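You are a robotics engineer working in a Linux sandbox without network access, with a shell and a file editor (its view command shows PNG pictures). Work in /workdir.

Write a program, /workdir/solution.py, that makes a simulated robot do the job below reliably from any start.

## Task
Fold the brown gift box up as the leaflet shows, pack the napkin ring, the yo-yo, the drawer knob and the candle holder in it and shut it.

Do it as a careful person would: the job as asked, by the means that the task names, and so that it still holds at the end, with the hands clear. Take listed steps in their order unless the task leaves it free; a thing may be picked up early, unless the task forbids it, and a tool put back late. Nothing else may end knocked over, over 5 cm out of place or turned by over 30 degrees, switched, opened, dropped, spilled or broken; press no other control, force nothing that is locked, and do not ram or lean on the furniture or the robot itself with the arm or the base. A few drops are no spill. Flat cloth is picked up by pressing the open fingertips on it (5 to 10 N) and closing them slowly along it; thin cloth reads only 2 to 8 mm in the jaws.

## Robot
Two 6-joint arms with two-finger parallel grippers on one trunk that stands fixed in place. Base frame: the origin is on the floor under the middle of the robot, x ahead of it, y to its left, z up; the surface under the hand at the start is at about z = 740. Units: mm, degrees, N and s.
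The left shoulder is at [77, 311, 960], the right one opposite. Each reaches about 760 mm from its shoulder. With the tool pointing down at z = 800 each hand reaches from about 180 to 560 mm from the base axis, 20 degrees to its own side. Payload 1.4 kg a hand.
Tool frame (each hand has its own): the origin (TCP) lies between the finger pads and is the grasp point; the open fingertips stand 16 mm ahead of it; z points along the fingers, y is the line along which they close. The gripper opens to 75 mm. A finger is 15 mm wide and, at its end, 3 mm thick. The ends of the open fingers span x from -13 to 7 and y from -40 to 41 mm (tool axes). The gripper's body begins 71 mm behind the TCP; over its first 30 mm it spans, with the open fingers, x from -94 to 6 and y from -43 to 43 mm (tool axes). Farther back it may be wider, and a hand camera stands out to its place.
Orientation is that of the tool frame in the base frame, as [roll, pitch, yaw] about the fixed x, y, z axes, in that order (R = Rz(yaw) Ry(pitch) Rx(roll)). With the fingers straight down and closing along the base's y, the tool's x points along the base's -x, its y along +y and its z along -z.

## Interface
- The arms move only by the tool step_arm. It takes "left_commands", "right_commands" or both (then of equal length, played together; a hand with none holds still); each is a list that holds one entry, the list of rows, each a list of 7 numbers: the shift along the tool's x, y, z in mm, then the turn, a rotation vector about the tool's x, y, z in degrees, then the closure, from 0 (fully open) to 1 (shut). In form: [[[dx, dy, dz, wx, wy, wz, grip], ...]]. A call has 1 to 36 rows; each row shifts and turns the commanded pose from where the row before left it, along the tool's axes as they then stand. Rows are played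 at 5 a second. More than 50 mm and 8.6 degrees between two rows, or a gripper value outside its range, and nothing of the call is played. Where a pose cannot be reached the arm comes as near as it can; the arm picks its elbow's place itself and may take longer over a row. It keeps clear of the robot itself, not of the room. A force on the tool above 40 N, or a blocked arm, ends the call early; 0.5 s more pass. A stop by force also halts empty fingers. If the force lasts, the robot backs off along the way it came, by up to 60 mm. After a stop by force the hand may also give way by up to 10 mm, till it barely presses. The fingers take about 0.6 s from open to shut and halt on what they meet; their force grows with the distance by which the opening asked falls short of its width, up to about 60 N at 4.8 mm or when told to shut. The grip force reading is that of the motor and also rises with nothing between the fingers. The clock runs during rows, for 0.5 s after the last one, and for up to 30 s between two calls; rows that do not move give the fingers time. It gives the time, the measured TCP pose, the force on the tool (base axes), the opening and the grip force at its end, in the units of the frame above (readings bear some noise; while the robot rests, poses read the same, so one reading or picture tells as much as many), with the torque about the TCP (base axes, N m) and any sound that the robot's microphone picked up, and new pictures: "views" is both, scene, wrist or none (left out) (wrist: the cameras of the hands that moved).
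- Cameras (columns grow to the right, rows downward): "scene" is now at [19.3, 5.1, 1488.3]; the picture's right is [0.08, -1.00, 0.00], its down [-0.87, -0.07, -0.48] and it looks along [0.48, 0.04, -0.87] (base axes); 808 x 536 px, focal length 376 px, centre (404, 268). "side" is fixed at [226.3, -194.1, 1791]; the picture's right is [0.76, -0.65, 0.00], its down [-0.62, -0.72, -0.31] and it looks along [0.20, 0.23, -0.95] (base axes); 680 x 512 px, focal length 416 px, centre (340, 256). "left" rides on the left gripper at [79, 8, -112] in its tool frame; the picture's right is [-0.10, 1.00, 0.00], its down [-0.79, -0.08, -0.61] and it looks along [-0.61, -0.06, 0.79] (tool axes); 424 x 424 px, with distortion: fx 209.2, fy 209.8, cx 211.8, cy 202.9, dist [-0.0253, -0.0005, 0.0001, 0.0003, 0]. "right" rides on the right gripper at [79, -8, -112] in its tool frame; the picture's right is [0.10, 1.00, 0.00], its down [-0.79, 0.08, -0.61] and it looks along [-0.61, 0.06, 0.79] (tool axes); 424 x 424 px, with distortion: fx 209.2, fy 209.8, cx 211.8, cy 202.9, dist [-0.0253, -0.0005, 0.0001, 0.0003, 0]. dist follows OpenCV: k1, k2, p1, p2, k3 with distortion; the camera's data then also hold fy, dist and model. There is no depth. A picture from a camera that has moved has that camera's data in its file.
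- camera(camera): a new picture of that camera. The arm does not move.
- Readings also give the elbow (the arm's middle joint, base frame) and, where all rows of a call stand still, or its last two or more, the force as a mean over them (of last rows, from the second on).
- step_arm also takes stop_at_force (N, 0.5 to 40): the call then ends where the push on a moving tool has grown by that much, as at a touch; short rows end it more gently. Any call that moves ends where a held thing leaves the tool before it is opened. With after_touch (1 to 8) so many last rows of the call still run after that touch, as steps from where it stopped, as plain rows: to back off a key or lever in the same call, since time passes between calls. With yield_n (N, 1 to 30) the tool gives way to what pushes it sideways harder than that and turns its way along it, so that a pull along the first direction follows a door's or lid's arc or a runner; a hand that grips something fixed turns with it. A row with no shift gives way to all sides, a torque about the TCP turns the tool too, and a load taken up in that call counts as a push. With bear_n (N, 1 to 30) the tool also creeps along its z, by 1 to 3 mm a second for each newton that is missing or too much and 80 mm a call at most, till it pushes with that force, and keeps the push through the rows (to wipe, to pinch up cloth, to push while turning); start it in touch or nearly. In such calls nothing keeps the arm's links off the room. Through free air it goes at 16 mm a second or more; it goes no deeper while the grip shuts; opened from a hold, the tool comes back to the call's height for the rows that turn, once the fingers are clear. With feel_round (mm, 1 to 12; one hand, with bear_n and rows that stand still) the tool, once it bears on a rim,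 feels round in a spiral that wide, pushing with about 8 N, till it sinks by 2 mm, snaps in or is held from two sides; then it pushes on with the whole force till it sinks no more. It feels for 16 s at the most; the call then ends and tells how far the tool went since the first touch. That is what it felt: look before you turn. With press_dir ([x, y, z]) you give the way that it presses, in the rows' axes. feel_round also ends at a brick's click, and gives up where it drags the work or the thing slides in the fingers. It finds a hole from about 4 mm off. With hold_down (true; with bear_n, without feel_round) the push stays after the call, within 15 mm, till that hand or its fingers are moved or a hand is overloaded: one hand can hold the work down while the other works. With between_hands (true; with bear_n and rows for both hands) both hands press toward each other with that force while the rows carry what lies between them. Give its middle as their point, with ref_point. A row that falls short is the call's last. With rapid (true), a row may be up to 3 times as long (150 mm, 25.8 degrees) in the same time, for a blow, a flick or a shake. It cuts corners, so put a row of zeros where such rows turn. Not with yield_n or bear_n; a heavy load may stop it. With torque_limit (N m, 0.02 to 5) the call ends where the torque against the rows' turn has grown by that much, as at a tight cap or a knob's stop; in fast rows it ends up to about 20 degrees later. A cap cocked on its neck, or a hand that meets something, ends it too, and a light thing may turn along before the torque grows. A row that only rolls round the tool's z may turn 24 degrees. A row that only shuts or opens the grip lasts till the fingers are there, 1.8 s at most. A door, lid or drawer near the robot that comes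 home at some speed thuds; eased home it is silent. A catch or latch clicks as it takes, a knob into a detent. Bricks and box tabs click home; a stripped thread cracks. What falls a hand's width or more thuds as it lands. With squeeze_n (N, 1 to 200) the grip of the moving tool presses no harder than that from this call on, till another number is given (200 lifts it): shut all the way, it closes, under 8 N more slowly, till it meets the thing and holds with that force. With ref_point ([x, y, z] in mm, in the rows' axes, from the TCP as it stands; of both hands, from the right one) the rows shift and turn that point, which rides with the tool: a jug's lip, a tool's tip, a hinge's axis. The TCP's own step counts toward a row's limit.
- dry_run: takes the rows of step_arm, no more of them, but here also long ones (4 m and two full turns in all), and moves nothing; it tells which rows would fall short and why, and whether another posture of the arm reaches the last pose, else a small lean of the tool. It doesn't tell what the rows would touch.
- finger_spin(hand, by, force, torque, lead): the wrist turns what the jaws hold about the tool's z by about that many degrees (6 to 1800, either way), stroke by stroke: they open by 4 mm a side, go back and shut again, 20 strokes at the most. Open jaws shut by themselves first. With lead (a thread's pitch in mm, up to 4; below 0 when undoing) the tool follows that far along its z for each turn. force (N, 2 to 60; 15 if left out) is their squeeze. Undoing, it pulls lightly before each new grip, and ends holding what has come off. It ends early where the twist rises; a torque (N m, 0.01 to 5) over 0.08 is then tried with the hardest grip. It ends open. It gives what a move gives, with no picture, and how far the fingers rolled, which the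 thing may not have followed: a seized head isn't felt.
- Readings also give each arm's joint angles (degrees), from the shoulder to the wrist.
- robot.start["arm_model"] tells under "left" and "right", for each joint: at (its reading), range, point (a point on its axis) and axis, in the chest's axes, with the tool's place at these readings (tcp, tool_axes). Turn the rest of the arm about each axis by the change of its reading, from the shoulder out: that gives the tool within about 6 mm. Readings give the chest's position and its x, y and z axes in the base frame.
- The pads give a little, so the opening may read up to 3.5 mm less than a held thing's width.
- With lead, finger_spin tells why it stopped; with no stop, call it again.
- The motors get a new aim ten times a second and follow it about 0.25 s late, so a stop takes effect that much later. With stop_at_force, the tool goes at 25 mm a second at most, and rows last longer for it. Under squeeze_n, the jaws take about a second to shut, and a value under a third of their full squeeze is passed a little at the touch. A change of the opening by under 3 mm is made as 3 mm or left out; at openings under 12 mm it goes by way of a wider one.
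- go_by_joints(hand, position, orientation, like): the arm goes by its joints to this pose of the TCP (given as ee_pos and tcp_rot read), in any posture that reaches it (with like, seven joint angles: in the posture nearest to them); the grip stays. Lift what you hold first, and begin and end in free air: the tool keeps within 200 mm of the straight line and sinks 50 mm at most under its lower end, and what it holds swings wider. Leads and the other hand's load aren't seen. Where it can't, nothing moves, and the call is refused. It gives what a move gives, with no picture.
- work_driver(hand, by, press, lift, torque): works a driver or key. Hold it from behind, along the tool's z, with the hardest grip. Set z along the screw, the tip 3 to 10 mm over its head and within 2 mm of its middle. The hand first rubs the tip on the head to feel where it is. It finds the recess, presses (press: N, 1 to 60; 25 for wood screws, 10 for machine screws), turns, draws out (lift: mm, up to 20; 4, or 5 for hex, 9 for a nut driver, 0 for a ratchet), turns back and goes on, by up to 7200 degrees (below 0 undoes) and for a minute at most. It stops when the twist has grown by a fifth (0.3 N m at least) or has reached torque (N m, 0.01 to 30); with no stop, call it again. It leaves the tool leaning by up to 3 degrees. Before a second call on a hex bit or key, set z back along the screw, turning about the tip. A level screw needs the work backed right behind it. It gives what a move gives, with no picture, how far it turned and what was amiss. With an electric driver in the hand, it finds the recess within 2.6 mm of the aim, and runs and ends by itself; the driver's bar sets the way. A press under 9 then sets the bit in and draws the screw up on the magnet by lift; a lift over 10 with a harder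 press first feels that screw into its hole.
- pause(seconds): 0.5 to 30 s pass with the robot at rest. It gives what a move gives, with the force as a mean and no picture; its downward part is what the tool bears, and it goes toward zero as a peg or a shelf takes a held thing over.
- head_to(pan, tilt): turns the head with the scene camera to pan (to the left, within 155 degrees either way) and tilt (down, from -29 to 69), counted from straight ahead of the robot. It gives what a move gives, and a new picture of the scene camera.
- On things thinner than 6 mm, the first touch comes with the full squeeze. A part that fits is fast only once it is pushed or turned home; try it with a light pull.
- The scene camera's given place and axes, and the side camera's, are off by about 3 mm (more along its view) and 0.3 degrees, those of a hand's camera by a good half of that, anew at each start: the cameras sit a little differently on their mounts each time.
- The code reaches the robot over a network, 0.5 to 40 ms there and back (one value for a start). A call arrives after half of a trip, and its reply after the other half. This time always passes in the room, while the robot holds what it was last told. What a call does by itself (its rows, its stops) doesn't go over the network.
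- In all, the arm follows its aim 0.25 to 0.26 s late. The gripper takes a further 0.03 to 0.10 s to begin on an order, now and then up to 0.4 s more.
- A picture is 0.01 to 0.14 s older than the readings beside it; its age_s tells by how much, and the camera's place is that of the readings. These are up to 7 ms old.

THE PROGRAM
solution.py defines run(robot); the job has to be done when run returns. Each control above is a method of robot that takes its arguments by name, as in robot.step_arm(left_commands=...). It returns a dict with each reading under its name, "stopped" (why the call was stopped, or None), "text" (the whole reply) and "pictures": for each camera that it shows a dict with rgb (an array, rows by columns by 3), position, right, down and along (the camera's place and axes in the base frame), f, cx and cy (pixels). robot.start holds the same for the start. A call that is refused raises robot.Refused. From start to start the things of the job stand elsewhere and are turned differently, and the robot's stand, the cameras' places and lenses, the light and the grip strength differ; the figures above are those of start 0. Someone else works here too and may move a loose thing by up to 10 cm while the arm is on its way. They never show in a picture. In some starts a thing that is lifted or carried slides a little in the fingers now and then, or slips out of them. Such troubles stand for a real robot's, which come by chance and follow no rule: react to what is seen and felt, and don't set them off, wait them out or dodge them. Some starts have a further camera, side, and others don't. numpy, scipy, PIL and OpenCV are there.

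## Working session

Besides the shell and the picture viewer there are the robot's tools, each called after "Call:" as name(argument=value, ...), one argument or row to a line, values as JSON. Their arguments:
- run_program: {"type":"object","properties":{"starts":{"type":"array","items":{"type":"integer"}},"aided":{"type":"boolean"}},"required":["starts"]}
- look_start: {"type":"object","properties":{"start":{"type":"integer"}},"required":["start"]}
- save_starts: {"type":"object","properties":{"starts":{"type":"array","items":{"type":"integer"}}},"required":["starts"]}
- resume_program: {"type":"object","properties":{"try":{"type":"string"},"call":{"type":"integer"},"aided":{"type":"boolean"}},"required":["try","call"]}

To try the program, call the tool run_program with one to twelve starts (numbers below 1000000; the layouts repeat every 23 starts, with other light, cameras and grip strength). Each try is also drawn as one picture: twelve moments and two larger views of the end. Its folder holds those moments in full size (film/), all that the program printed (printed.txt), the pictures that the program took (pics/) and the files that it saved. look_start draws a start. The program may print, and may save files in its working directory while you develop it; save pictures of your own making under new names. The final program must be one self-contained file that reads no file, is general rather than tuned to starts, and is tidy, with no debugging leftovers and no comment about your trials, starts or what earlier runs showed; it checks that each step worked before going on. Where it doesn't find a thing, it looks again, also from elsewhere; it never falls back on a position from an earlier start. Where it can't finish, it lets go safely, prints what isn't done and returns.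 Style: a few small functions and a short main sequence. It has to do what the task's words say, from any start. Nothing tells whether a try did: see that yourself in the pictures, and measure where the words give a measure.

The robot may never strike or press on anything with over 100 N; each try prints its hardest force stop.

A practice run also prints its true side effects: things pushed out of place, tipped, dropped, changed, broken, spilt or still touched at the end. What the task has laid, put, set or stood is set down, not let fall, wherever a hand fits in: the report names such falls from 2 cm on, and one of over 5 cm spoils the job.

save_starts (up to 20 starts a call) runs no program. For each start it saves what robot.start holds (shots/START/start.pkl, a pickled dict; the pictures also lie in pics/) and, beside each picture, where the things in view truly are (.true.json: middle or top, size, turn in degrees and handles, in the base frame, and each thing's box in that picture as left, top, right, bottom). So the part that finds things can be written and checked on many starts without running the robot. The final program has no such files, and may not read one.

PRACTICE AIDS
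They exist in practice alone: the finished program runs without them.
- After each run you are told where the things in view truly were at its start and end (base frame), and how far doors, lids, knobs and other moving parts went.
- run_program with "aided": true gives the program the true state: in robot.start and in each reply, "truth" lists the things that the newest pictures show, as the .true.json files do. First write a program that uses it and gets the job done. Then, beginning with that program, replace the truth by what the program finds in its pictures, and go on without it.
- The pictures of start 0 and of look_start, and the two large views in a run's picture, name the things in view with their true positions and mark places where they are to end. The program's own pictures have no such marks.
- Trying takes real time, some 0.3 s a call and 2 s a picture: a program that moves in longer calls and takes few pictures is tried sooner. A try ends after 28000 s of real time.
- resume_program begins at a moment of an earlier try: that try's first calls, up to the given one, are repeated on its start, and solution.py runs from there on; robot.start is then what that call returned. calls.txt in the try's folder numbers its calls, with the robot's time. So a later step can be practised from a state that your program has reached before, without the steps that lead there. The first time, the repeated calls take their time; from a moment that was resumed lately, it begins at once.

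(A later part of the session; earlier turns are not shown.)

```bash
cd /workdir && ls && wc -l src/*.py && cat mk.sh && cat src/a_core.py
```

```text
__pycache__
ck.sh
dev
lg.sh
mk.sh
pics
rl.sh
runs
shots
sm.py
solution.py
src
src_aided
start0
stats.py
v
vr.sh
  362 src/a_core.py
  320 src/b_eye.py
  438 src/c_task.py
   42 src/y_job.py
  106 src/z_dev.py
 1268 total
#!/bin/bash
cd /workdir; cat src/[a-c]_*.py src/z_dev.py src/y_job.py "$@" dev/guard.py > solution.py; python3 -m py_compile solution.py
"""Fold a mailer box from its flat blank, pack four things in it and shut it.

Millimetres, degrees and newtons throughout. The box's own frame has its origin under the
middle of the floor, y toward the lid and z up.
"""
import re
from collections import namedtuple
from contextlib import suppress
from functools import lru_cache, partial

import cv2
import numpy as np
from scipy.ndimage import median_filter
from scipy.optimize import least_squares, linear_sum_assignment
from scipy.spatial.transform import Rotation


class Failed(Exception):
    """A step did not work and could not be put right."""


# ---------------------------------------------------------------- geometry

TABLE = 740.0
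X, Y, Z = np.eye(3)
SIDE = {"left": 1, "right": -1}
OTHER = {"left": "right", "right": "left"}


def cs(angle):
    return np.array([np.cos(np.radians(angle)), np.sin(np.radians(angle))])


def azimuth(v):
    return np.degrees(np.arctan2(v[1], v[0]))


def wrap(angle):
    return (angle + 180) % 360 - 180


def rot(axis, angle):
    (x, y, z), (c, s) = axis, cs(angle)
    return c * np.eye(3) + s * np.array([[0, -z, y], [z, 0, -x], [-y, x, 0]]) + (1 - c) * np.outer(axis, axis)


def rotvec(R):
    return Rotation.from_matrix(R).as_rotvec(degrees=True)


def matrix(v):
    return Rotation.from_rotvec(v, degrees=True).as_matrix()


def tool(heading, toward=0, tilt=0):
    """The tool pointing down with its camera toward one azimuth, then leant toward another."""
    return rot(np.r_[cs(toward + 90), 0], tilt) @ rot(Z, heading) @ np.diag([1.0, -1, -1])


TIP = np.array([0, 0, 16.0])

# The point `tip` of the tool is at `at`, the jaws are `gap` apart and the tool exerts `push`.
Way = namedtuple("Way", "at R gap push tip", defaults=(0, np.zeros(3), TIP))


def backed(way, distance):
    return way._replace(at=way.at - distance * way.R[:, 2])


class Frame:
    """A frame on the table; a mirrored one turns the right hand's moves into the left hand's."""

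    def __init__(self, x, y, yaw, mirror=1):
        self.origin, self.yaw, self.mirror = np.array([x, y, TABLE]), yaw, mirror
        self.R = rot(Z, yaw) * (1, mirror, 1)

    def at(self, x, y, z=0):
        return self.origin + self.R @ (x, y, z)

    def local(self, point):
        return (point - self.origin) @ self.R

    def sub(self, x, y, yaw=0, mirror=1):
        return Frame(*self.at(x, y)[:2], self.yaw + self.mirror * yaw, self.mirror * mirror)

    def side(self, hand):
        """This frame, with its x toward the given hand."""
        return self if hand == "right" else self.sub(0, 0, 180, -1)

    def way(self, at, R, gap=0, push=(0, 0, 0), tip=TIP):
        flip = (1, self.mirror, 1)
        return Way(self.at(*at), self.R @ R * flip, gap, self.R @ push, np.multiply(tip, flip))


# ---------------------------------------------------------------- the arms

JOINT_RANGE = np.array([[-148, -88, 14, -88, 2, -118], [173, 118, 175, 88, 178, 118]])
STIFFNESS = np.array([80, 80, 80, 17, 15, 15.0])  # N m / rad
FRICTION = np.array([0.3, 1.2, 0.95, 0.55, 0.7, 0.58])  # how far a joint trails its aim
BACKLASH = np.array([0.25, 0.1, 0, 0.25, 0.2, 0.35])
FLEX = 0.12  # share of a joint's yielding that its reading does not show
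HULL = np.array([(88, 0, -120, 30), (-84, 48, -61, 32), (-84, -48, -61, 32), (-19, 28, -47, 55), (-19, -28, -47, 55),
                 (-45, 0, -160, 50), (0, 0, 0, 42)])  # balls round the gripper
BODY = (147, 850)  # the robot's base lies behind this x and below this z


def forward(hand, q):
    s = SIDE[hand]
    R = rot(Z, -s * q[0])
    p = np.array([60, 300 * s, 960]) + R @ (20, 0, 0)
    for bend, link in ((q[1], (0, 0, 264)), (q[2] - 90, (245, 0, 60)), (q[3], (74, 0, 0))):
        R = R @ rot(Y, bend)
        p = p + R @ link
    R = R @ rot(Z, s * (q[4] - 90)) @ rot(X, -s * q[5])
    return p + R @ (166.3, 0, -44), R @ rot(Y, 90)


def inverse(hand, p, R):
    s = SIDE[hand]
    wrist = p - R @ (44, 0, 166.3) - (60, 300 * s, 960)
    L = rot(Z, -azimuth(wrist)) @ R
    swing, pitch = np.degrees(np.arcsin(L[1, 2])), azimuth((L[0, 2], -L[2, 2]))
    M = (rot(Y, pitch) @ rot(Z, swing)).T @ L
    reach = np.array([np.hypot(*wrist[:2]) - 20, wrist[2]]) - 74 * cs(-pitch)
    a, b, c = 264, np.hypot(245, 60), np.hypot(*reach)
    shoulder, elbow = np.degrees(np.arccos(np.clip(
        [(a * a + c * c - b * b) / (2 * a * c), (a * a + b * b - c * c) / (2 * a * b)], -1, 1)))
    q2, q3 = 90 - azimuth(reach) - shoulder, 180 + azimuth((245, 60)) - elbow
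    return np.array([-s * azimuth(wrist), q2, q3, pitch + 90 - q2 - q3, 90 + s * swing,
                     -s * azimuth((-M[2, 0], M[1, 0]))])


def sag(q):
    """How far the joints bend under the arm's weight beyond what they read."""
    upper, fore, wrist = cs(q[1])[1], cs(q[1] + q[2] - 103.8)[0], cs(q[1] + q[2] + q[3] - 90)[0]
    return np.array([0, 0.5 * upper + 0.35 * fore + 0.1 * wrist, 0.3 * fore + 0.09 * wrist, 0.7 * wrist, 0, 0])


def yielding(hand, q, way):
    """How far each joint's aim must lead for the tool to exert way.push."""
    if not way.push.any():
        return np.zeros(6)
    points = np.array([p + R @ way.tip for p, R in (forward(hand, q + d) for d in np.eye(7, 6) * 0.01)])
    return np.degrees((points[:6] - points[6]) @ way.push / 1000 / np.radians(0.01) / STIFFNESS)


class Arm:
    """Turns true poses of one tool into rows that allow for the joints' offsets, friction and softness."""

    def __init__(self, hand, reading):
        self.hand, self.offset, self.shift, self.views = hand, np.zeros(6), np.zeros(3), []
        self.sense = np.zeros(6)
        self.read(reading)
        self.restart(self.width)

    def read(self, reading):
        R = Rotation.from_euler("xyz", reading[self.hand + "_tcp_rot"], degrees=True).as_matrix()
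        self.q = inverse(self.hand, np.array(reading[self.hand + "_ee_pos"]), R)
        self.width = reading[self.hand + "_gripper_width"]

    def restart(self, gap):
        """Go on from where the arm is read, which is now its aim."""
        self.aim, self.lead = self.q, np.zeros(6)
        self.settle()
        self.way = Way(self.point(), self.pose()[1], gap)

    def bent(self):
        """The true joint angles, but for their offsets."""
        return self.q + sag(self.q) - BACKLASH * self.sense - FLEX * self.lead

    def pose(self):
        p, R = forward(self.hand, self.bent() + self.offset)
        return p + self.shift, R

    def point(self, tip=TIP):
        p, R = self.pose()
        return p + R @ tip

    def error(self):
        return self.point(self.way.tip) - self.way.at

    def joints(self, way):
        q = inverse(self.hand, way.at - way.R @ way.tip - self.shift, way.R) - self.offset
        return q - sag(q)

    def room(self, ways):
        """The least room, in degrees or halves of a millimetre, that the ways leave to the arm's limits."""
        least = 90
        for way in ways:
            q = self.joints(way)
            for q in (q, q + yielding(self.hand, q, way)):
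                p, R = forward(self.hand, q)
                body = (np.hypot(*np.maximum((p + HULL[:, :3] @ R.T)[:, ::2] - BODY, 0).T) - HULL[:, 3]).min()
                least = min(least, *(q - JOINT_RANGE[0] - (0, 0, 8, 0, 0, 0)), *(JOINT_RANGE[1] - q), body / 2)
        return least

    def choose(self, plan, options):
        """The first option whose ways plan(option) are well within reach, else the one that comes nearest."""
        return max(options, key=lambda option: min(self.room(plan(option)), 10))

    def settle(self):
        """Let the next move begin from where the freely hanging arm has come to rest."""
        self.goal = self.q - BACKLASH * self.sense

    def rows(self, way):
        q = self.joints(way)
        self.sense = np.clip(self.sense + (q - self.goal) / 0.15, -1, 1)
        self.goal, self.way, self.lead = q, way, yielding(self.hand, q, way)
        p0, R0 = forward(self.hand, self.aim)
        q = q + (1 + FLEX) * self.lead + (FRICTION + BACKLASH) * self.sense
        self.aim = np.clip(q, JOINT_RANGE[0] + 1, JOINT_RANGE[1] - 1)
        p1, R1 = forward(self.hand, self.aim)
        shift, turn = p1 - p0, rotvec(R0.T @ R1)
        n = int(max(np.linalg.norm(shift) / 49, np.linalg.norm(turn) / 8.4)) + 1
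        grip = float(np.clip(1 - way.gap / 75, 0, 1))
        return [[*map(float, shift @ R0 @ matrix(turn * k / n) / n), *map(float, turn / n), grip] for k in range(n)]

    def steps(self, ways, speed):
        """The ways cut into steps of one row each."""
        last, out = self.way, []
        for way in ways:
            start, turn = last.at + last.R @ (way.tip - last.tip), rotvec(last.R.T @ way.R)
            n = int(max(np.linalg.norm(way.at - start) / speed, np.linalg.norm(turn) / min(speed / 2.5, 7),
                        np.linalg.norm(way.push - last.push) / 3)) + 1
            out += [Way(start + (way.at - start) * u, last.R @ matrix(turn * u), way.gap,
                        last.push + (way.push - last.push) * u, way.tip) for u in np.arange(1, n + 1) / n]
            last = way
        return out


class Hands:
    """Moves the two arms along ways."""

    def __init__(self, robot):
        self.robot, self.arm = robot, {hand: Arm(hand, robot.start) for hand in SIDE}
        self.heard, self.lost = "", set()

    def read(self, reply):
        self.heard += reply["text"]
        for arm in self.arm.values():
            arm.read(reply)

    def play(self, ways, speed=35, wait=2, **limits):
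        """Take one hand or both along their ways, at so many millimetres a row."""
        steps = {hand: self.arm[hand].steps(ways[hand], speed) for hand in ways}
        rows = {hand: [row for step in steps[hand] for row in self.arm[hand].rows(step)] for hand in ways}
        count = max(map(len, rows.values())) + wait
        for each in rows.values():
            each += [[0] * 6 + each[-1][6:]] * (count - len(each))
        for k in range(0, count, 36):
            reply = self.robot.step_arm(**{hand + "_commands": [rows[hand][k:k + 36]] for hand in rows}, **limits)
            self.read(reply)
            if reply["stopped"] or "out of reach" in reply["text"]:
                goals = {hand: self.arm[hand].way for hand in (SIDE if reply["stopped"] else ways)}
                for hand, goal in goals.items():
                    self.arm[hand].restart(goal.gap)
                    self.lost.add(hand)
                emptied = re.search(r"row (\d+) \((\w+) hand\): the held thing left", reply["text"])
                if not emptied or goals[emptied[2]].gap == 0:
                    raise Failed("an arm was stopped")
                done = k + int(emptied[1]) - 1  # the open jaws only brushed the card
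                return self.play({hand: steps.get(hand, [])[done:] + [goals[hand]] for hand in goals}, speed, wait, **limits)

    def move(self, hand, ways, speed=35, wait=2, **limits):
        self.play({hand: ways}, speed, wait, **limits)

    def hover(self, hand, way, speed=35):
        """Go to a way in free air, exactly."""
        arm = self.arm[hand]
        self.move(hand, [way], speed)
        if np.linalg.norm(arm.error()) > 2:
            arm.settle()
            self.move(hand, [way])

    def touch(self, hand, way, force):
        """Come down on a surface and press on it; this tells the tool's true height."""
        arm, pressing = self.arm[hand], way._replace(push=-force * Z)
        self.move(hand, [way._replace(at=way.at - 2 * Z), pressing._replace(at=way.at - 2 * Z)], 8)
        error = way.at[2] - arm.point(way.tip)[2]
        if abs(error) > 12:
            raise Failed(f"the {hand} hand did not come down where it should")
        arm.shift[2] += error
        arm.way, arm.goal = pressing, arm.joints(way)

    def crank(self, hand, path, start, end):
        """Follow path(angle, force) round a hinge, just ahead of the finger and as hard as it takes to keep up."""
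        arm, angles, aim, force = self.arm[hand], np.arange(start, end + 1), start, 3
        points = np.array([path(angle, 0).at for angle in angles])
        for _ in range(30):
            reached = angles[np.linalg.norm(points - arm.point(), axis=1).argmin()]
            if reached > end - 4 or force == 12 and aim == end:
                break
            force = np.clip(force + 0.09 * (aim - reached), 1, 12)
            last, aim = aim, np.clip(reached + 15, aim, end)
            self.move(hand, [path(angle, force) for angle in np.linspace(last, aim, 4)[1:]], 5, wait=1)
        return force

    def steer(self, ways, most=8):
        """Follow the ways against a load, adding to their push whatever it takes to stay on them."""
        extra = {hand: np.zeros(3) for hand in ways}
        for step in zip(*ways.values()):
            for _ in range(4):
                self.play({hand: [way._replace(push=way.push + extra[hand])] for hand, way in zip(ways, step)}, 5, 1)
                for hand in ways:
                    extra[hand] -= 0.18 * self.arm[hand].error()
                    extra[hand] *= most / max(np.linalg.norm(extra[hand]), most)
                if all(np.linalg.norm(self.arm[hand].error()) < 3 for hand in ways):
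                    break

    def bear(self, hand, way, force):
        """Set a fingertip down on a narrow place and press on it."""
        self.travel(hand, way._replace(at=way.at + 20 * Z), 100)
        self.steer({hand: [way._replace(at=way.at + 6 * Z), way._replace(push=-6 * Z)]})
        self.move(hand, [way._replace(push=-force * Z)])

    def rise(self, hand, height=75):
        """Stop pushing and go straight up to a height above the table."""
        arm = self.arm[hand]
        free = arm.way._replace(push=np.zeros(3))
        if free.at[2] < TABLE + height - 1 or arm.way.push.any():
            self.move(hand, [free, free._replace(at=np.r_[free.at[:2], max(TABLE + height, free.at[2])])], 15)

    def travel(self, hand, way, height=75):
        """Go up, over to above the way, and down to it."""
        self.rise(hand, height)
        if way.at[2] < TABLE + height:
            self.move(hand, [way._replace(at=np.r_[way.at[:2], TABLE + height])], wait=0)
        self.hover(hand, way, 20)

    def let_go(self, hand, gap=30):
        """Stop pushing, open the jaws and draw them back along the fingers."""
        way = self.arm[hand].way._replace(push=np.zeros(3))
        self.move(hand, [way])
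        self.move(hand, [way._replace(gap=gap)] * 4 + [backed(way._replace(gap=gap), 50)], 15, squeeze_n=200)

    def withdraw(self, hand, height=75):
        """Leave the work to the other hand and the cameras."""
        arm = self.arm[hand]
        away = Way(np.array([310, 420 * SIDE[hand], TABLE + 180]), tool(180), arm.way.gap)
        if np.linalg.norm(arm.way.at - away.at) > 1:
            self.rise(hand, height)
            self.move(hand, [away])
        if hand in self.lost:
            p, R = forward(hand, arm.aim)
            self.read(self.robot.go_by_joints(hand=hand, position=p.tolist(),
                                              orientation=Rotation.from_matrix(R).as_euler("xyz", degrees=True).tolist()))
            self.lost.remove(hand)

    def clear(self):
        """Take both hands away, the one that holds the card last."""
        for hand in sorted(SIDE, key=lambda hand: self.arm[hand].way.push.any()):
            self.withdraw(hand)

    def recover(self):
        """After a mishap: let go of whatever is held, back off and take the hands away."""
        for _ in range(3):
            with suppress(Failed):
                for hand, arm in self.arm.items():
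                    if arm.point()[2] < TABLE + 100:
                        self.let_go(hand, 70 if arm.way.gap else np.clip(arm.width + 12, 15, 75))
                return self.clear()
        raise Failed("the hands cannot get clear")
```

```bash
cd /workdir && cat src/c_task.py
```

```text
# ---------------------------------------------------------------- the job

FOLDING_POSE, ROLLING_POSE = Frame(373, -97, -96), Frame(455, -115, -103)
WING_POSE, PACKING_POSE = Frame(310, -60, -86), Frame(340, -5, -180)
WORK_STRIP = (-420, 240)  # the folding needs the table between these y
PARKING = {"left": [(x, y) for y in (285, 380) for x in (430, 350, 270)], "right": [(x, -445) for x in (430, 350, 510, 270)]}
PLACES = {"napkin ring": (11, -17, -54), "yo-yo": (46, 26, 46), "drawer knob": (-44, -21, -62), "candle holder": (-24, 26, -56)}
LOCKED = {"front wall": 89, "wall top": 85, "inner wall": 94, "left side": 89, "right side": 89,
          "left front ear": 90, "right front ear": 90}
WALL, HALF_WIDTH, HALF_DEPTH = 45, 91.5, 61.5
FINGER = np.array([(x, y, -up) for up, back, half in ((0, 6, 2.5), (8, 13, 4.2), (16, 20, 6), (24, 27, 9), (32, 34, 12))
                   for x in (6, -back) for y in (half, -half)])  # the shut fingers, from their tip


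def xz(v, y=0):
    return np.array([v[0], y, v[1]])


def under(angle, tilt, length, depth=12):
    """Where, out and up from its hinge, a shut fingertip holds a flap at an angle."""
    face = 103 - tilt
    if angle < face:
        return length * cs(angle) + 1.5 * cs(angle - 90) - depth * cs(face) + 2.5 * cs(face - 90) + (0, 1.5)
    return (length - depth) * cs(angle) + 4 * cs(angle - 90) + (0, 1.5)


def grasp(place, height, R, gap=0):
    """The way that has the middle of the jaws at a height over a place."""
    return Way(place + height * Z, R, gap, tip=np.zeros(3))


def fingertip(gap, side=1):
    return np.array([0, side * gap / 2, 16])


class Job(Scene):
    def attempt(self, action, expected=()):
        """Do something, get clear if it goes wrong, and look at what came of it."""
        try:
            action()
        except Failed as trouble:
            print("Trouble:", trouble)
            self.hands.recover()
        self.look(expected)

    def fold(self, pose, action, expected, tries=3):
        """Work hinges, with the box near a pose, till they are seen to rest near the expected angles."""
        for _ in range(tries):
            self.bring(pose, 30)
            self.attempt(action, expected)
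            if all(self.folds[name] > 0.75 * angle - 4 for name, angle in expected.items()):
                return
        raise Failed(f"the {' and '.join(expected)} would not fold")

    def bring(self, pose, slack=12):
        """Clear the table round a pose and move the box there."""
        for _ in range(12):
            strays = [name for name, place in self.things.items() if WORK_STRIP[0] < place[1] < WORK_STRIP[1]]
            if strays:
                self.attempt(partial(self.park, strays[0]))
            elif np.linalg.norm(pose.origin - self.box.origin) < slack and abs(wrap(pose.yaw - self.box.yaw)) < slack / 3:
                return
            else:
                tray = min(self.folds["left side"], self.folds["right side"]) > 45
                self.attempt(partial(self.carry if tray else self.slide, pose))
        raise Failed("the box could not be brought where the hands can work it")

    def angle(self, side):
        return np.clip(self.folds[side], 65, 92)

    def calibrate(self):
        """Let each hand's camera see the flat blank, to learn where the hand truly is."""
        for hand, arm in self.hands.arm.items():
            for _ in range(3):
                box, views = self.box, list(arm.views)
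                centre = Frame(*np.clip(box.origin[:2], (390, -150), (410, 80)), -90).side(hand)
                for at, R in (((90, -80, 140), tool(-100, -30, 15)), ((100, -70, 90), tool(-70, 0, 25)),
                              ((100, 60, 100), tool(-60, 0, 40)), ((60, -20, 100), tool(-10, -90, 20))):
                    self.hands.move(hand, [centre.way(at, R)])
                    self.calibrate_by(hand)
                self.look()
                if len(arm.views) > len(views) and np.linalg.norm(self.box.origin - box.origin) < 3:
                    break
                arm.views = views

    def calibrate_by(self, hand):
        return calibrate(self.hands.arm[hand], self.picture(hand), self.box)

    def hold(self, hand, way, force=16):
        """Press the card down with the shut fingertips."""
        self.hands.travel(hand, way._replace(at=way.at + 20 * Z))
        self.hands.touch(hand, way, force)

    def slide(self, goal):
        """Slide and turn the flat blank toward a pose, under a fingertip of each hand."""
        start, shift, ways = self.box.origin, goal.origin - self.box.origin, {}
        turn = np.clip((goal.yaw - self.box.yaw + 135) % 360 - 135, -50, 50)
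        for hand, s in SIDE.items():
            points = [start + u * shift + rot(Z, (u - 0.5) * turn) @ (0, 112 * s, 3) for u in np.linspace(0, 1, 31)]
            R = self.hands.arm[hand].choose(lambda R: [Way(p, R) for p in points[::10]],
                       [tool(180 - s * aside, 110 * s, tilt) for aside in (0, 60, 120) for tilt in (20, 32, 45)])
            self.hold(hand, Way(points[0], R), 10)
            ways[hand] = [Way(b, R, 0, 6.5 * (b - a) / np.linalg.norm(b - a) - 10 * Z) for a, b in zip(points, points[1:])]
        self.hands.play({hand: each[:1] for hand, each in ways.items()}, 12, 0)
        self.hands.play(ways, 12)
        self.hands.steer({hand: each[-1:] for hand, each in ways.items()})

    def crease_side(self, hand):
        """Start a side's fold: one hand holds it down while the other lifts the blank by its far edge."""
        lifter, hands = OTHER[hand], self.hands
        self.hold(hand, self.box.side(hand).way((114, 0, 3), tool(-90, 0, 25)))
        hinge, span = self.box.side(lifter).sub(-HALF_WIDTH, 0), 2 * HALF_WIDTH + WALL

        def way(at, push=(0, 0)):
            return hinge.way(xz(at), tool(-90, 0, 12), 30, xz(push), fingertip(30, -1))

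        def arc(angles):
            return [way((span - 3) * cs(a), -6 * cs(a)) for a in angles]

        hands.travel(lifter, way((span + 14, 20)))
        hands.touch(lifter, way((span + 12, 0)), 6)
        hands.move(lifter, [way((span, 0), (-10, -6)), way((span - 2, 0), (-8, -3))], 4)
        hands.move(lifter, arc(range(0, 46, 5)), 8)
        hands.move(lifter, arc(range(45, 9, -5)) + [way((span - 3) * cs(8), (-2, 0)), way((span + 25, 25))], 12)

    def sweep(self, hand, hinge, R, length, start, top):
        """Fold a flap over to an angle with the finger that is under it, and ease it back."""
        def arc(angle, force):
            return hinge.way(xz(under(angle, 42, length)), R, 0, xz(force * cs(angle + 90)))

        force = self.hands.crank(hand, arc, start, top)
        back = [arc(a, force * max(a - top + 50, 0) / 50) for a in range(top, 70, -10)]
        self.hands.move(hand, [*back, hinge.way((length, 0, 55), R)], 8)

    def fold_side(self, hand):
        self.hold(OTHER[hand], self.box.side(OTHER[hand]).way((10, 0, 3), tool(-90, 0, 25)))
        hinge, R = self.box.side(hand).sub(HALF_WIDTH, 0), tool(-90, 0, 40)
        self.hands.travel(hand, hinge.way((69, 0, 15), R))
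        self.hands.move(hand, [hinge.way((x, 0, 2), R) for x in (57, 41)], 10)
        self.sweep(hand, hinge, R, WALL, 20, 152)

    def fold_ears(self, hand):
        self.hold(OTHER[hand], self.box.side(OTHER[hand]).way((25, 0, 3), tool(-90, 0, 25)))
        frame, lean = self.box.side(hand), rot(Y, 93 - self.angle(hand + " side"))
        if self.folds[hand + " back ear"] < 70:
            self.push_ear(hand, frame, lean, tool(-90, -90, 6))
        if self.folds[hand + " front ear"] < 70:
            self.push_ear(hand, frame.sub(0, 0, 0, -1), lean, tool(-15, -90, 8))

    def push_ear(self, hand, frame, lean, upright):
        """Push an ear round with a finger, low at first so that the side does not give way instead."""
        def way(angle, off=0, lift=0):
            turn, share = lean @ rot(Z, angle), np.clip(angle / 95, 0, 1) ** 2
            R, height, ahead = rot(Y, 37 - 12 * share) @ upright, 11 + 18 * share, -turn @ X
            hull = FINGER @ R.T
            off += 1.5 + (hull[hull @ lean @ Z < 46 - height] @ ahead).max()
            at = (HALF_WIDTH, 58.2, 1.5 + lift) + turn @ (off, 42 - 4 * share, height)
            return frame.way(at, R, 0, np.clip(angle / 30, 0, 2.5) * ahead * (lift == 0))

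        self.hands.travel(hand, way(-25, 8, 4))
        self.hands.move(hand, [way(a) for a in range(-20, 161, 10)], 6)
        self.hands.move(hand, [way(a, 2, 1) for a in range(160, 79, -20)] + [way(80, 6, 50)], 12)

    def pinch(self, hand, way, gap=36):
        """Take hold of a standing wall."""
        self.hands.travel(hand, way._replace(at=way.at - 50 * way.R[:, 2], gap=gap))
        self.hands.hover(hand, way._replace(gap=gap), 15)
        self.hands.move(hand, [way], wait=5)

    def side_grip(self, wall, y, lean):
        """The point and the tool's axes for pinching a side that stands at an angle, leant toward the front."""
        return xz((HALF_WIDTH, 1.5) + 16 * cs(wall), y), rot(Y, 90 - wall) @ tool(-90, -90, lean)

    def hold_side(self, hand):
        """Pinch a side, set it upright and press the tray down by it."""
        frame = self.box.side(hand)
        self.pinch(hand, frame.way(*self.side_grip(self.angle(hand + " side"), 15, 9)))
        self.hands.move(hand, [frame.way(*self.side_grip(91, 15, 9), 0, -14 * Z)], 5)

    def nudge_side(self, hand):
        """Push a side upright, so that its ears come down level."""
        out, against = (self.box.side(hand).way((x, -30, 33), tool(-90, -50, 35), 0, -push * X) for x, push in ((122, 0), (93, 2)))
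        self.hands.travel(hand, out)
        self.hands.move(hand, [against, against, out], 6)

    def by_a_side(self, plan, leans):
        """Pinch a side with whichever hand and lean reach best, and go along plan(side, lean)."""
        def reach(option):
            ways = plan(*option[1:])
            return min(self.hands.arm[option[0]].room([backed(ways[0], 50), *ways]), 12)

        hand, *grip = max([(hand, side, lean) for lean in leans for side in ("right", "left") for hand in (side, OTHER[side])], key=reach)
        ways = plan(*grip)
        self.pinch(hand, ways[0])
        self.hands.move(hand, ways, 6)
        self.hands.let_go(hand)

    def crease_end(self, end):
        """Start the fold of the front or back wall by tipping the tray onto it."""
        pivot = np.array([0, end * HALF_DEPTH, 0])

        def plan(side, lean):
            at, R = self.side_grip(self.angle(side + " side"), end * 25, lean)
            return [self.box.side(side).way(pivot + rot(X, -end * a) @ (at - pivot), rot(X, -end * a) @ R, 0,
                                            -min(a / 3, 7) * Z) for a in (*range(0, 56, 7), *range(56, -1, -7))]

        self.by_a_side(plan, (40, 30, 20, 10) if end > 0 else (-22, -10, 0))

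    def carry(self, place):
        """Slide the tray to a place."""
        start = self.box
        shift, turn = (place.origin - start.origin)[:2], wrap(place.yaw - start.yaw)

        def plan(side, lean):
            grip = self.side_grip(self.angle(side + " side"), 0, lean)
            return [Frame(*(start.origin[:2] + u * shift), start.yaw + u * turn).side(side).way(*grip, 0, -2 * (u > 0) * Z)
                    for u in np.linspace(0, 1, 9)]

        self.by_a_side(plan, (9, 20, 0, -10))

    def roll_front(self):
        """Raise the front wall, roll its top and the inner wall over the ears and press the tabs home."""
        hand, holder, hands = "left", "right", self.hands
        hinge = self.box.side(hand).sub(55, -HALF_DEPTH, -90)

        def way(at, tilt, gap=0, push=(0, 0)):
            return hinge.way(xz(at), rot(X, -22) @ tool(90, 0, tilt), gap, xz(push), fingertip(gap, -1))

        def behind(wall, roll, force):
            tilt = np.interp(wall + roll, (70, 105, 150), (28, 10, 0))
            at = WALL * cs(wall) + 7 * cs(wall + min(0.8 * roll, 90)) + under(wall + roll, tilt, 44, 13)
            return way(at, tilt, np.clip((roll - 55) * 1.6, 0, 52), force * cs(wall + roll + 90))

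        wall, curl = np.clip(self.folds["front wall"], 25, 90), 70 * (self.folds["wall top"] > 0)
        self.hold_side(holder)
        self.nudge_side(hand)
        hands.travel(hand, way((112, 12), 28))
        hands.move(hand, [way((80, 12), 28), *(behind(wall, a, 0) for a in range(0, curl, 10))], 10)
        hands.move(hand, [behind(a, curl + a / 6, a / 30) for a in np.linspace(wall, 90, 14)], 6)
        self.folds.update({"wall top": 45, "inner wall": 45})
        hands.move(hand, [behind(90, a, 5.5) for a in range(curl + 15, 146, 5)], 5)
        if np.linalg.norm(hands.arm[hand].error()) > 18:
            raise Failed("the inner wall is caught on an ear")
        hands.move(hand, [way((-18, 14), 0, 22, (0, -2))], 10, wait=4)
        hands.let_go(holder)
        hands.move(hand, [way((-8, 14), 0, 8)], wait=6)
        self.press_tabs(hand, holder)

    def press_tabs(self, hand, presser):
        """Bear on the wall's top while the hand that pinches it works the tabs over their slots."""
        hands, arm = self.hands, self.hands.arm[hand]
        pinch = Way(arm.point(), arm.way.R)
        hands.move(hand, [pinch._replace(gap=8)])
        hands.bear(presser, self.box.side(presser).way((55, self.box.local(arm.point())[1] + 3.5, 50), tool(-90, 0, 25)), 18)
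        for gap in (8, 5, 0, 8, 0):
            hands.move(hand, [pinch._replace(gap=gap)] * 6 + [pinch._replace(gap=16)], wait=4)
            if "click" in hands.heard:
                self.folds.update(LOCKED)
                break
        hands.let_go(hand, 70)

    def fold_flap(self, hand, hinge, press, lean, top):
        """Fold a flap of the raised lid right over: the lid is pressed down till the flap lands on a finger."""
        hands, R = self.hands, rot(Y, 44) @ tool(-90, -90, lean)
        hands.travel(hand, hinge.way((62, 0, 12), R), 100)
        hands.move(hand, [hinge.way((x, 0, 6), R) for x in (50, 29)], 10)
        hands.travel(OTHER[hand], press._replace(at=press.at + 55 * Z), 100)
        hands.move(OTHER[hand], [press._replace(push=-4 * Z)], 6, wait=0)
        hands.touch(OTHER[hand], press, 16)
        self.sweep(hand, hinge, R, 37, 20, top)
        hands.withdraw(hand, 100)
        hands.rise(OTHER[hand], 100)

    def fold_wing(self, hand):
        press = self.box.side(OTHER[hand]).way((10, 155, 3), tool(-80, -35, 28))
        self.fold_flap(hand, self.box.side(hand).sub(87, 168), press, 18, 178)

    def fold_lid_flap(self):
        press = self.box.way((0, 150, 3), tool(0, -90, 30))
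        self.fold_flap("right", self.box.sub(0, 220, 90), press, 0, 100)

    def shut(self):
        """Raise the lid, hook a finger over its flap, lead that in behind the front wall and press the lid home."""
        hands, hinge = self.hands, self.box.sub(15, HALF_DEPTH, 90)

        def behind(wall, lid):
            tilt, depth = np.interp(wall + lid, (90, 150), (40, 16)), np.interp(wall + lid, (75, 125), (22, 56))
            at = WALL * cs(wall) + under(wall + lid, tilt, 113.5, depth)
            return hinge.way(xz(at), tool(-90, 0, tilt), 0, xz(depth / 20 * cs(wall + lid + 90)))

        def astride(lid, span, push, finger):
            """One fingertip is on the lid's middle, the other is so far ahead along it and so deep under its face."""
            gap, lean = np.hypot(*span), azimuth(span)
            at = (3, WALL + 1.5) + 57 * cs(lid + 90) + 1.5 * cs(lid) + (finger > 0) * gap * cs(lid + 90 + lean)
            return hinge.way(xz(at), tool(-90, 0, 90 - lid - lean), gap, xz(push), fingertip(gap, finger))

        def hooked(lid, flap):
            return astride(lid, (56.5, 1.5) + 21 * cs(flap) + 1.5 * cs(flap - 90), ((flap - 55) / 11, -3.5), 1)

        anchor = self.box.way((-18, -54, 50), tool(0, -85, 62))
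        hands.bear("left", anchor, 20)
        hands.travel("right", hinge.way((185, 0, 14), tool(-90, 0, 40)), 130)
        hands.move("right", [hinge.way((165, 0, 12), tool(-90, 0, 40))], 10)
        hands.move("right", [behind(a, a / 5) for a in range(20, 91, 5)], 10)
        hands.move("right", [behind(90, a) for a in range(20, 61, 5)], 5)
        hands.steer({"right": [astride(62, (73, 16), (-1, -3), -1)]})
        hands.steer({"right": [hooked(63, a) for a in (60, 80, 100, 115)]})
        hands.steer({"right": [hooked(a, 115) for a in (67, 71, 75)]})
        hands.move("right", [astride(77, (70, 26), (0, -7), -1), astride(80, (74, 6), (0, -9), -1)], 4)
        hands.move("left", [anchor, anchor._replace(at=self.box.at(-18, -95, 58))], 8)
        hands.steer({"right": [astride(90, (74, -10), (0, -5), -1)]})
        hands.rise("right", 100)

    def pick(self, hand, place, R):
        """Take the thing that the hand's camera shows near a place."""
        hands = self.hands
        hands.travel(hand, grasp(np.maximum(place, (255, -np.inf, 0)), 75, R, 75), 100)
        seen = ThingView(self.picture(hand), place[:2] - 150, place[:2] + 150).on_table(self.box, self.folds)
        seen = [each for each in seen.values() if np.linalg.norm(each - place) < 25]
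        if not seen:
            raise Failed("a thing is no longer where it was")
        hands.hover(hand, grasp(seen[0], 52, R, 75), 20)
        hands.hover(hand, grasp(seen[0], 22, R, 75), 15)
        hands.move(hand, [grasp(seen[0], 22, R)], wait=5, squeeze_n=30)
        if not 15 < hands.arm[hand].width < 60:
            raise Failed("the jaws missed a thing")

    def put(self, hand, place, R, height):
        """Set the held thing down from a height, and go back up."""
        hands = self.hands
        hands.hover(hand, grasp(place, height, R), 20)
        hands.hover(hand, grasp(place, 52, R), 10)
        hands.hover(hand, grasp(place, 25, R), 10)
        hands.move(hand, [grasp(place, 21, R)._replace(push=-2 * Z)], 5)
        hands.move(hand, [grasp(place, 21, R), grasp(place, 21, R, hands.arm[hand].width + 12)], wait=4, squeeze_n=200)
        hands.rise(hand, height)

    def move_thing(self, hand, start, R, route, goal, R_goal, height):
        """Carry a thing low along a route, then at a height to its goal; if that fails, put it back."""
        self.pick(hand, start, R)
        try:
            route = [grasp(start, 64, R), *(grasp(place, 64, R_goal) for place in route)]
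            self.hands.move(hand, [*route, grasp(route[-1].at, height - 64, route[-1].R)], 25, wait=0)
            self.put(hand, goal, R_goal, height)
        except Failed:
            if self.hands.arm[hand].width > 15 and self.hands.arm[hand].way.gap == 0:
                self.hands.rise(hand, 120)
                self.put(hand, start, R, 120)
            raise

    def park(self, name):
        """Move a thing out of the way of the folding, to where its hand can take it from straight above."""
        start = self.things[name]
        hand = "left" if start[1] > self.box.origin[1] else "right"
        goal = max((np.r_[spot, TABLE] for spot in PARKING[hand]), key=self.table.vacancy)

        def lean(place, tilt, turn):
            heading = azimuth((60, 300 * SIDE[hand]) - place[:2]) if tilt else 180 - SIDE[hand] * turn
            return tool(heading, heading, tilt)

        def plan(option):
            return [grasp(place, z, lean(place, *option)) for place in (start, goal) for z in (22, 64, 100)]

        option = self.hands.arm[hand].choose(plan, [(0, 0), (0, 30), (0, -30), *((tilt, 0) for tilt in (10, 20, 30, 40, -15))])
        height = 64 if self.folds["left side"] < 45 else 115
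        self.move_thing(hand, start, lean(start, *option), [], goal, lean(goal, *option), height)

    def pack(self, name):
        """Put a thing in its place in the box, going round the open lid."""
        start, (x, y, heading) = self.find(name), PLACES[name]
        hand = "left" if start[1] > self.box.origin[1] else "right"
        arm, R_goal = self.hands.arm[hand], self.box.R @ tool(heading)

        def plan(R):
            return [grasp(start, z, R) for z in (22, 100)]

        R = arm.choose(plan, [tool(180 - SIDE[hand] * turn) for turn in (0, 30, -30, 60)])
        if arm.room(plan(R)) < 4:
            return self.park(name)
        route = [(x, -125)] if hand == "left" else [(-150, min(self.box.local(start)[1], 330)), (-150, y)]
        self.move_thing(hand, start, R, [self.box.at(*each) for each in route], self.box.at(x, y, 3), R_goal, 87)

    # ------------------------------------------------------------ the leaflet's steps

    def lay_out(self):
        self.hands.robot.head_to(pan=GAZES[-1][0], tilt=GAZES[-1][1])
        self.look()
        self.calibrate()
        for name in PLACES:
            self.find(name)
        self.bring(FOLDING_POSE)
        self.calibrate()

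    def raise_sides(self):
        for hand in SIDE:
            self.fold(FOLDING_POSE, partial(self.crease_side, hand), {f"{hand} side": 11})
        for hand in SIDE:
            self.fold(FOLDING_POSE, partial(self.fold_side, hand), {f"{hand} side": 82})

    def turn_ears_in(self):
        for hand in SIDE:
            self.fold(FOLDING_POSE, partial(self.fold_ears, hand),
                      {f"{hand} side": 75, f"{hand} back ear": 86, f"{hand} front ear": 86})
        self.fold(FOLDING_POSE, partial(self.crease_end, 1), {"back wall": 17})

    def lock_front(self):
        self.bring(ROLLING_POSE)
        self.fold(ROLLING_POSE, partial(self.crease_end, -1), {"front wall": 21})
        self.hands.heard = ""
        for _ in range(4):
            self.bring(ROLLING_POSE, 30)
            self.attempt(self.roll_front, {"front wall": 89})
            if "click" in self.hands.heard and self.folds["front wall"] > 65:
                self.folds.update(LOCKED)
                self.loose -= set(LOCKED)
                return
        raise Failed("the inner wall's tabs would not lock")

    def fold_lid(self):
        self.bring(WING_POSE)
        for hand in SIDE:
            self.fold(WING_POSE, partial(self.fold_wing, hand), {f"{hand} wing": 100})
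        self.bring(PACKING_POSE)
        self.fold(PACKING_POSE, self.fold_lid_flap, {"flap": 55})

    def pack_things(self):
        for name in PLACES:
            for _ in range(5):
                self.attempt(partial(self.pack, name))
                if name not in self.things:
                    break
            else:
                raise Failed(f"the {name} could not be packed")

    def shut_lid(self):
        self.fold(PACKING_POSE, self.shut, {"back wall": 88, "lid": 92}, 2)
```

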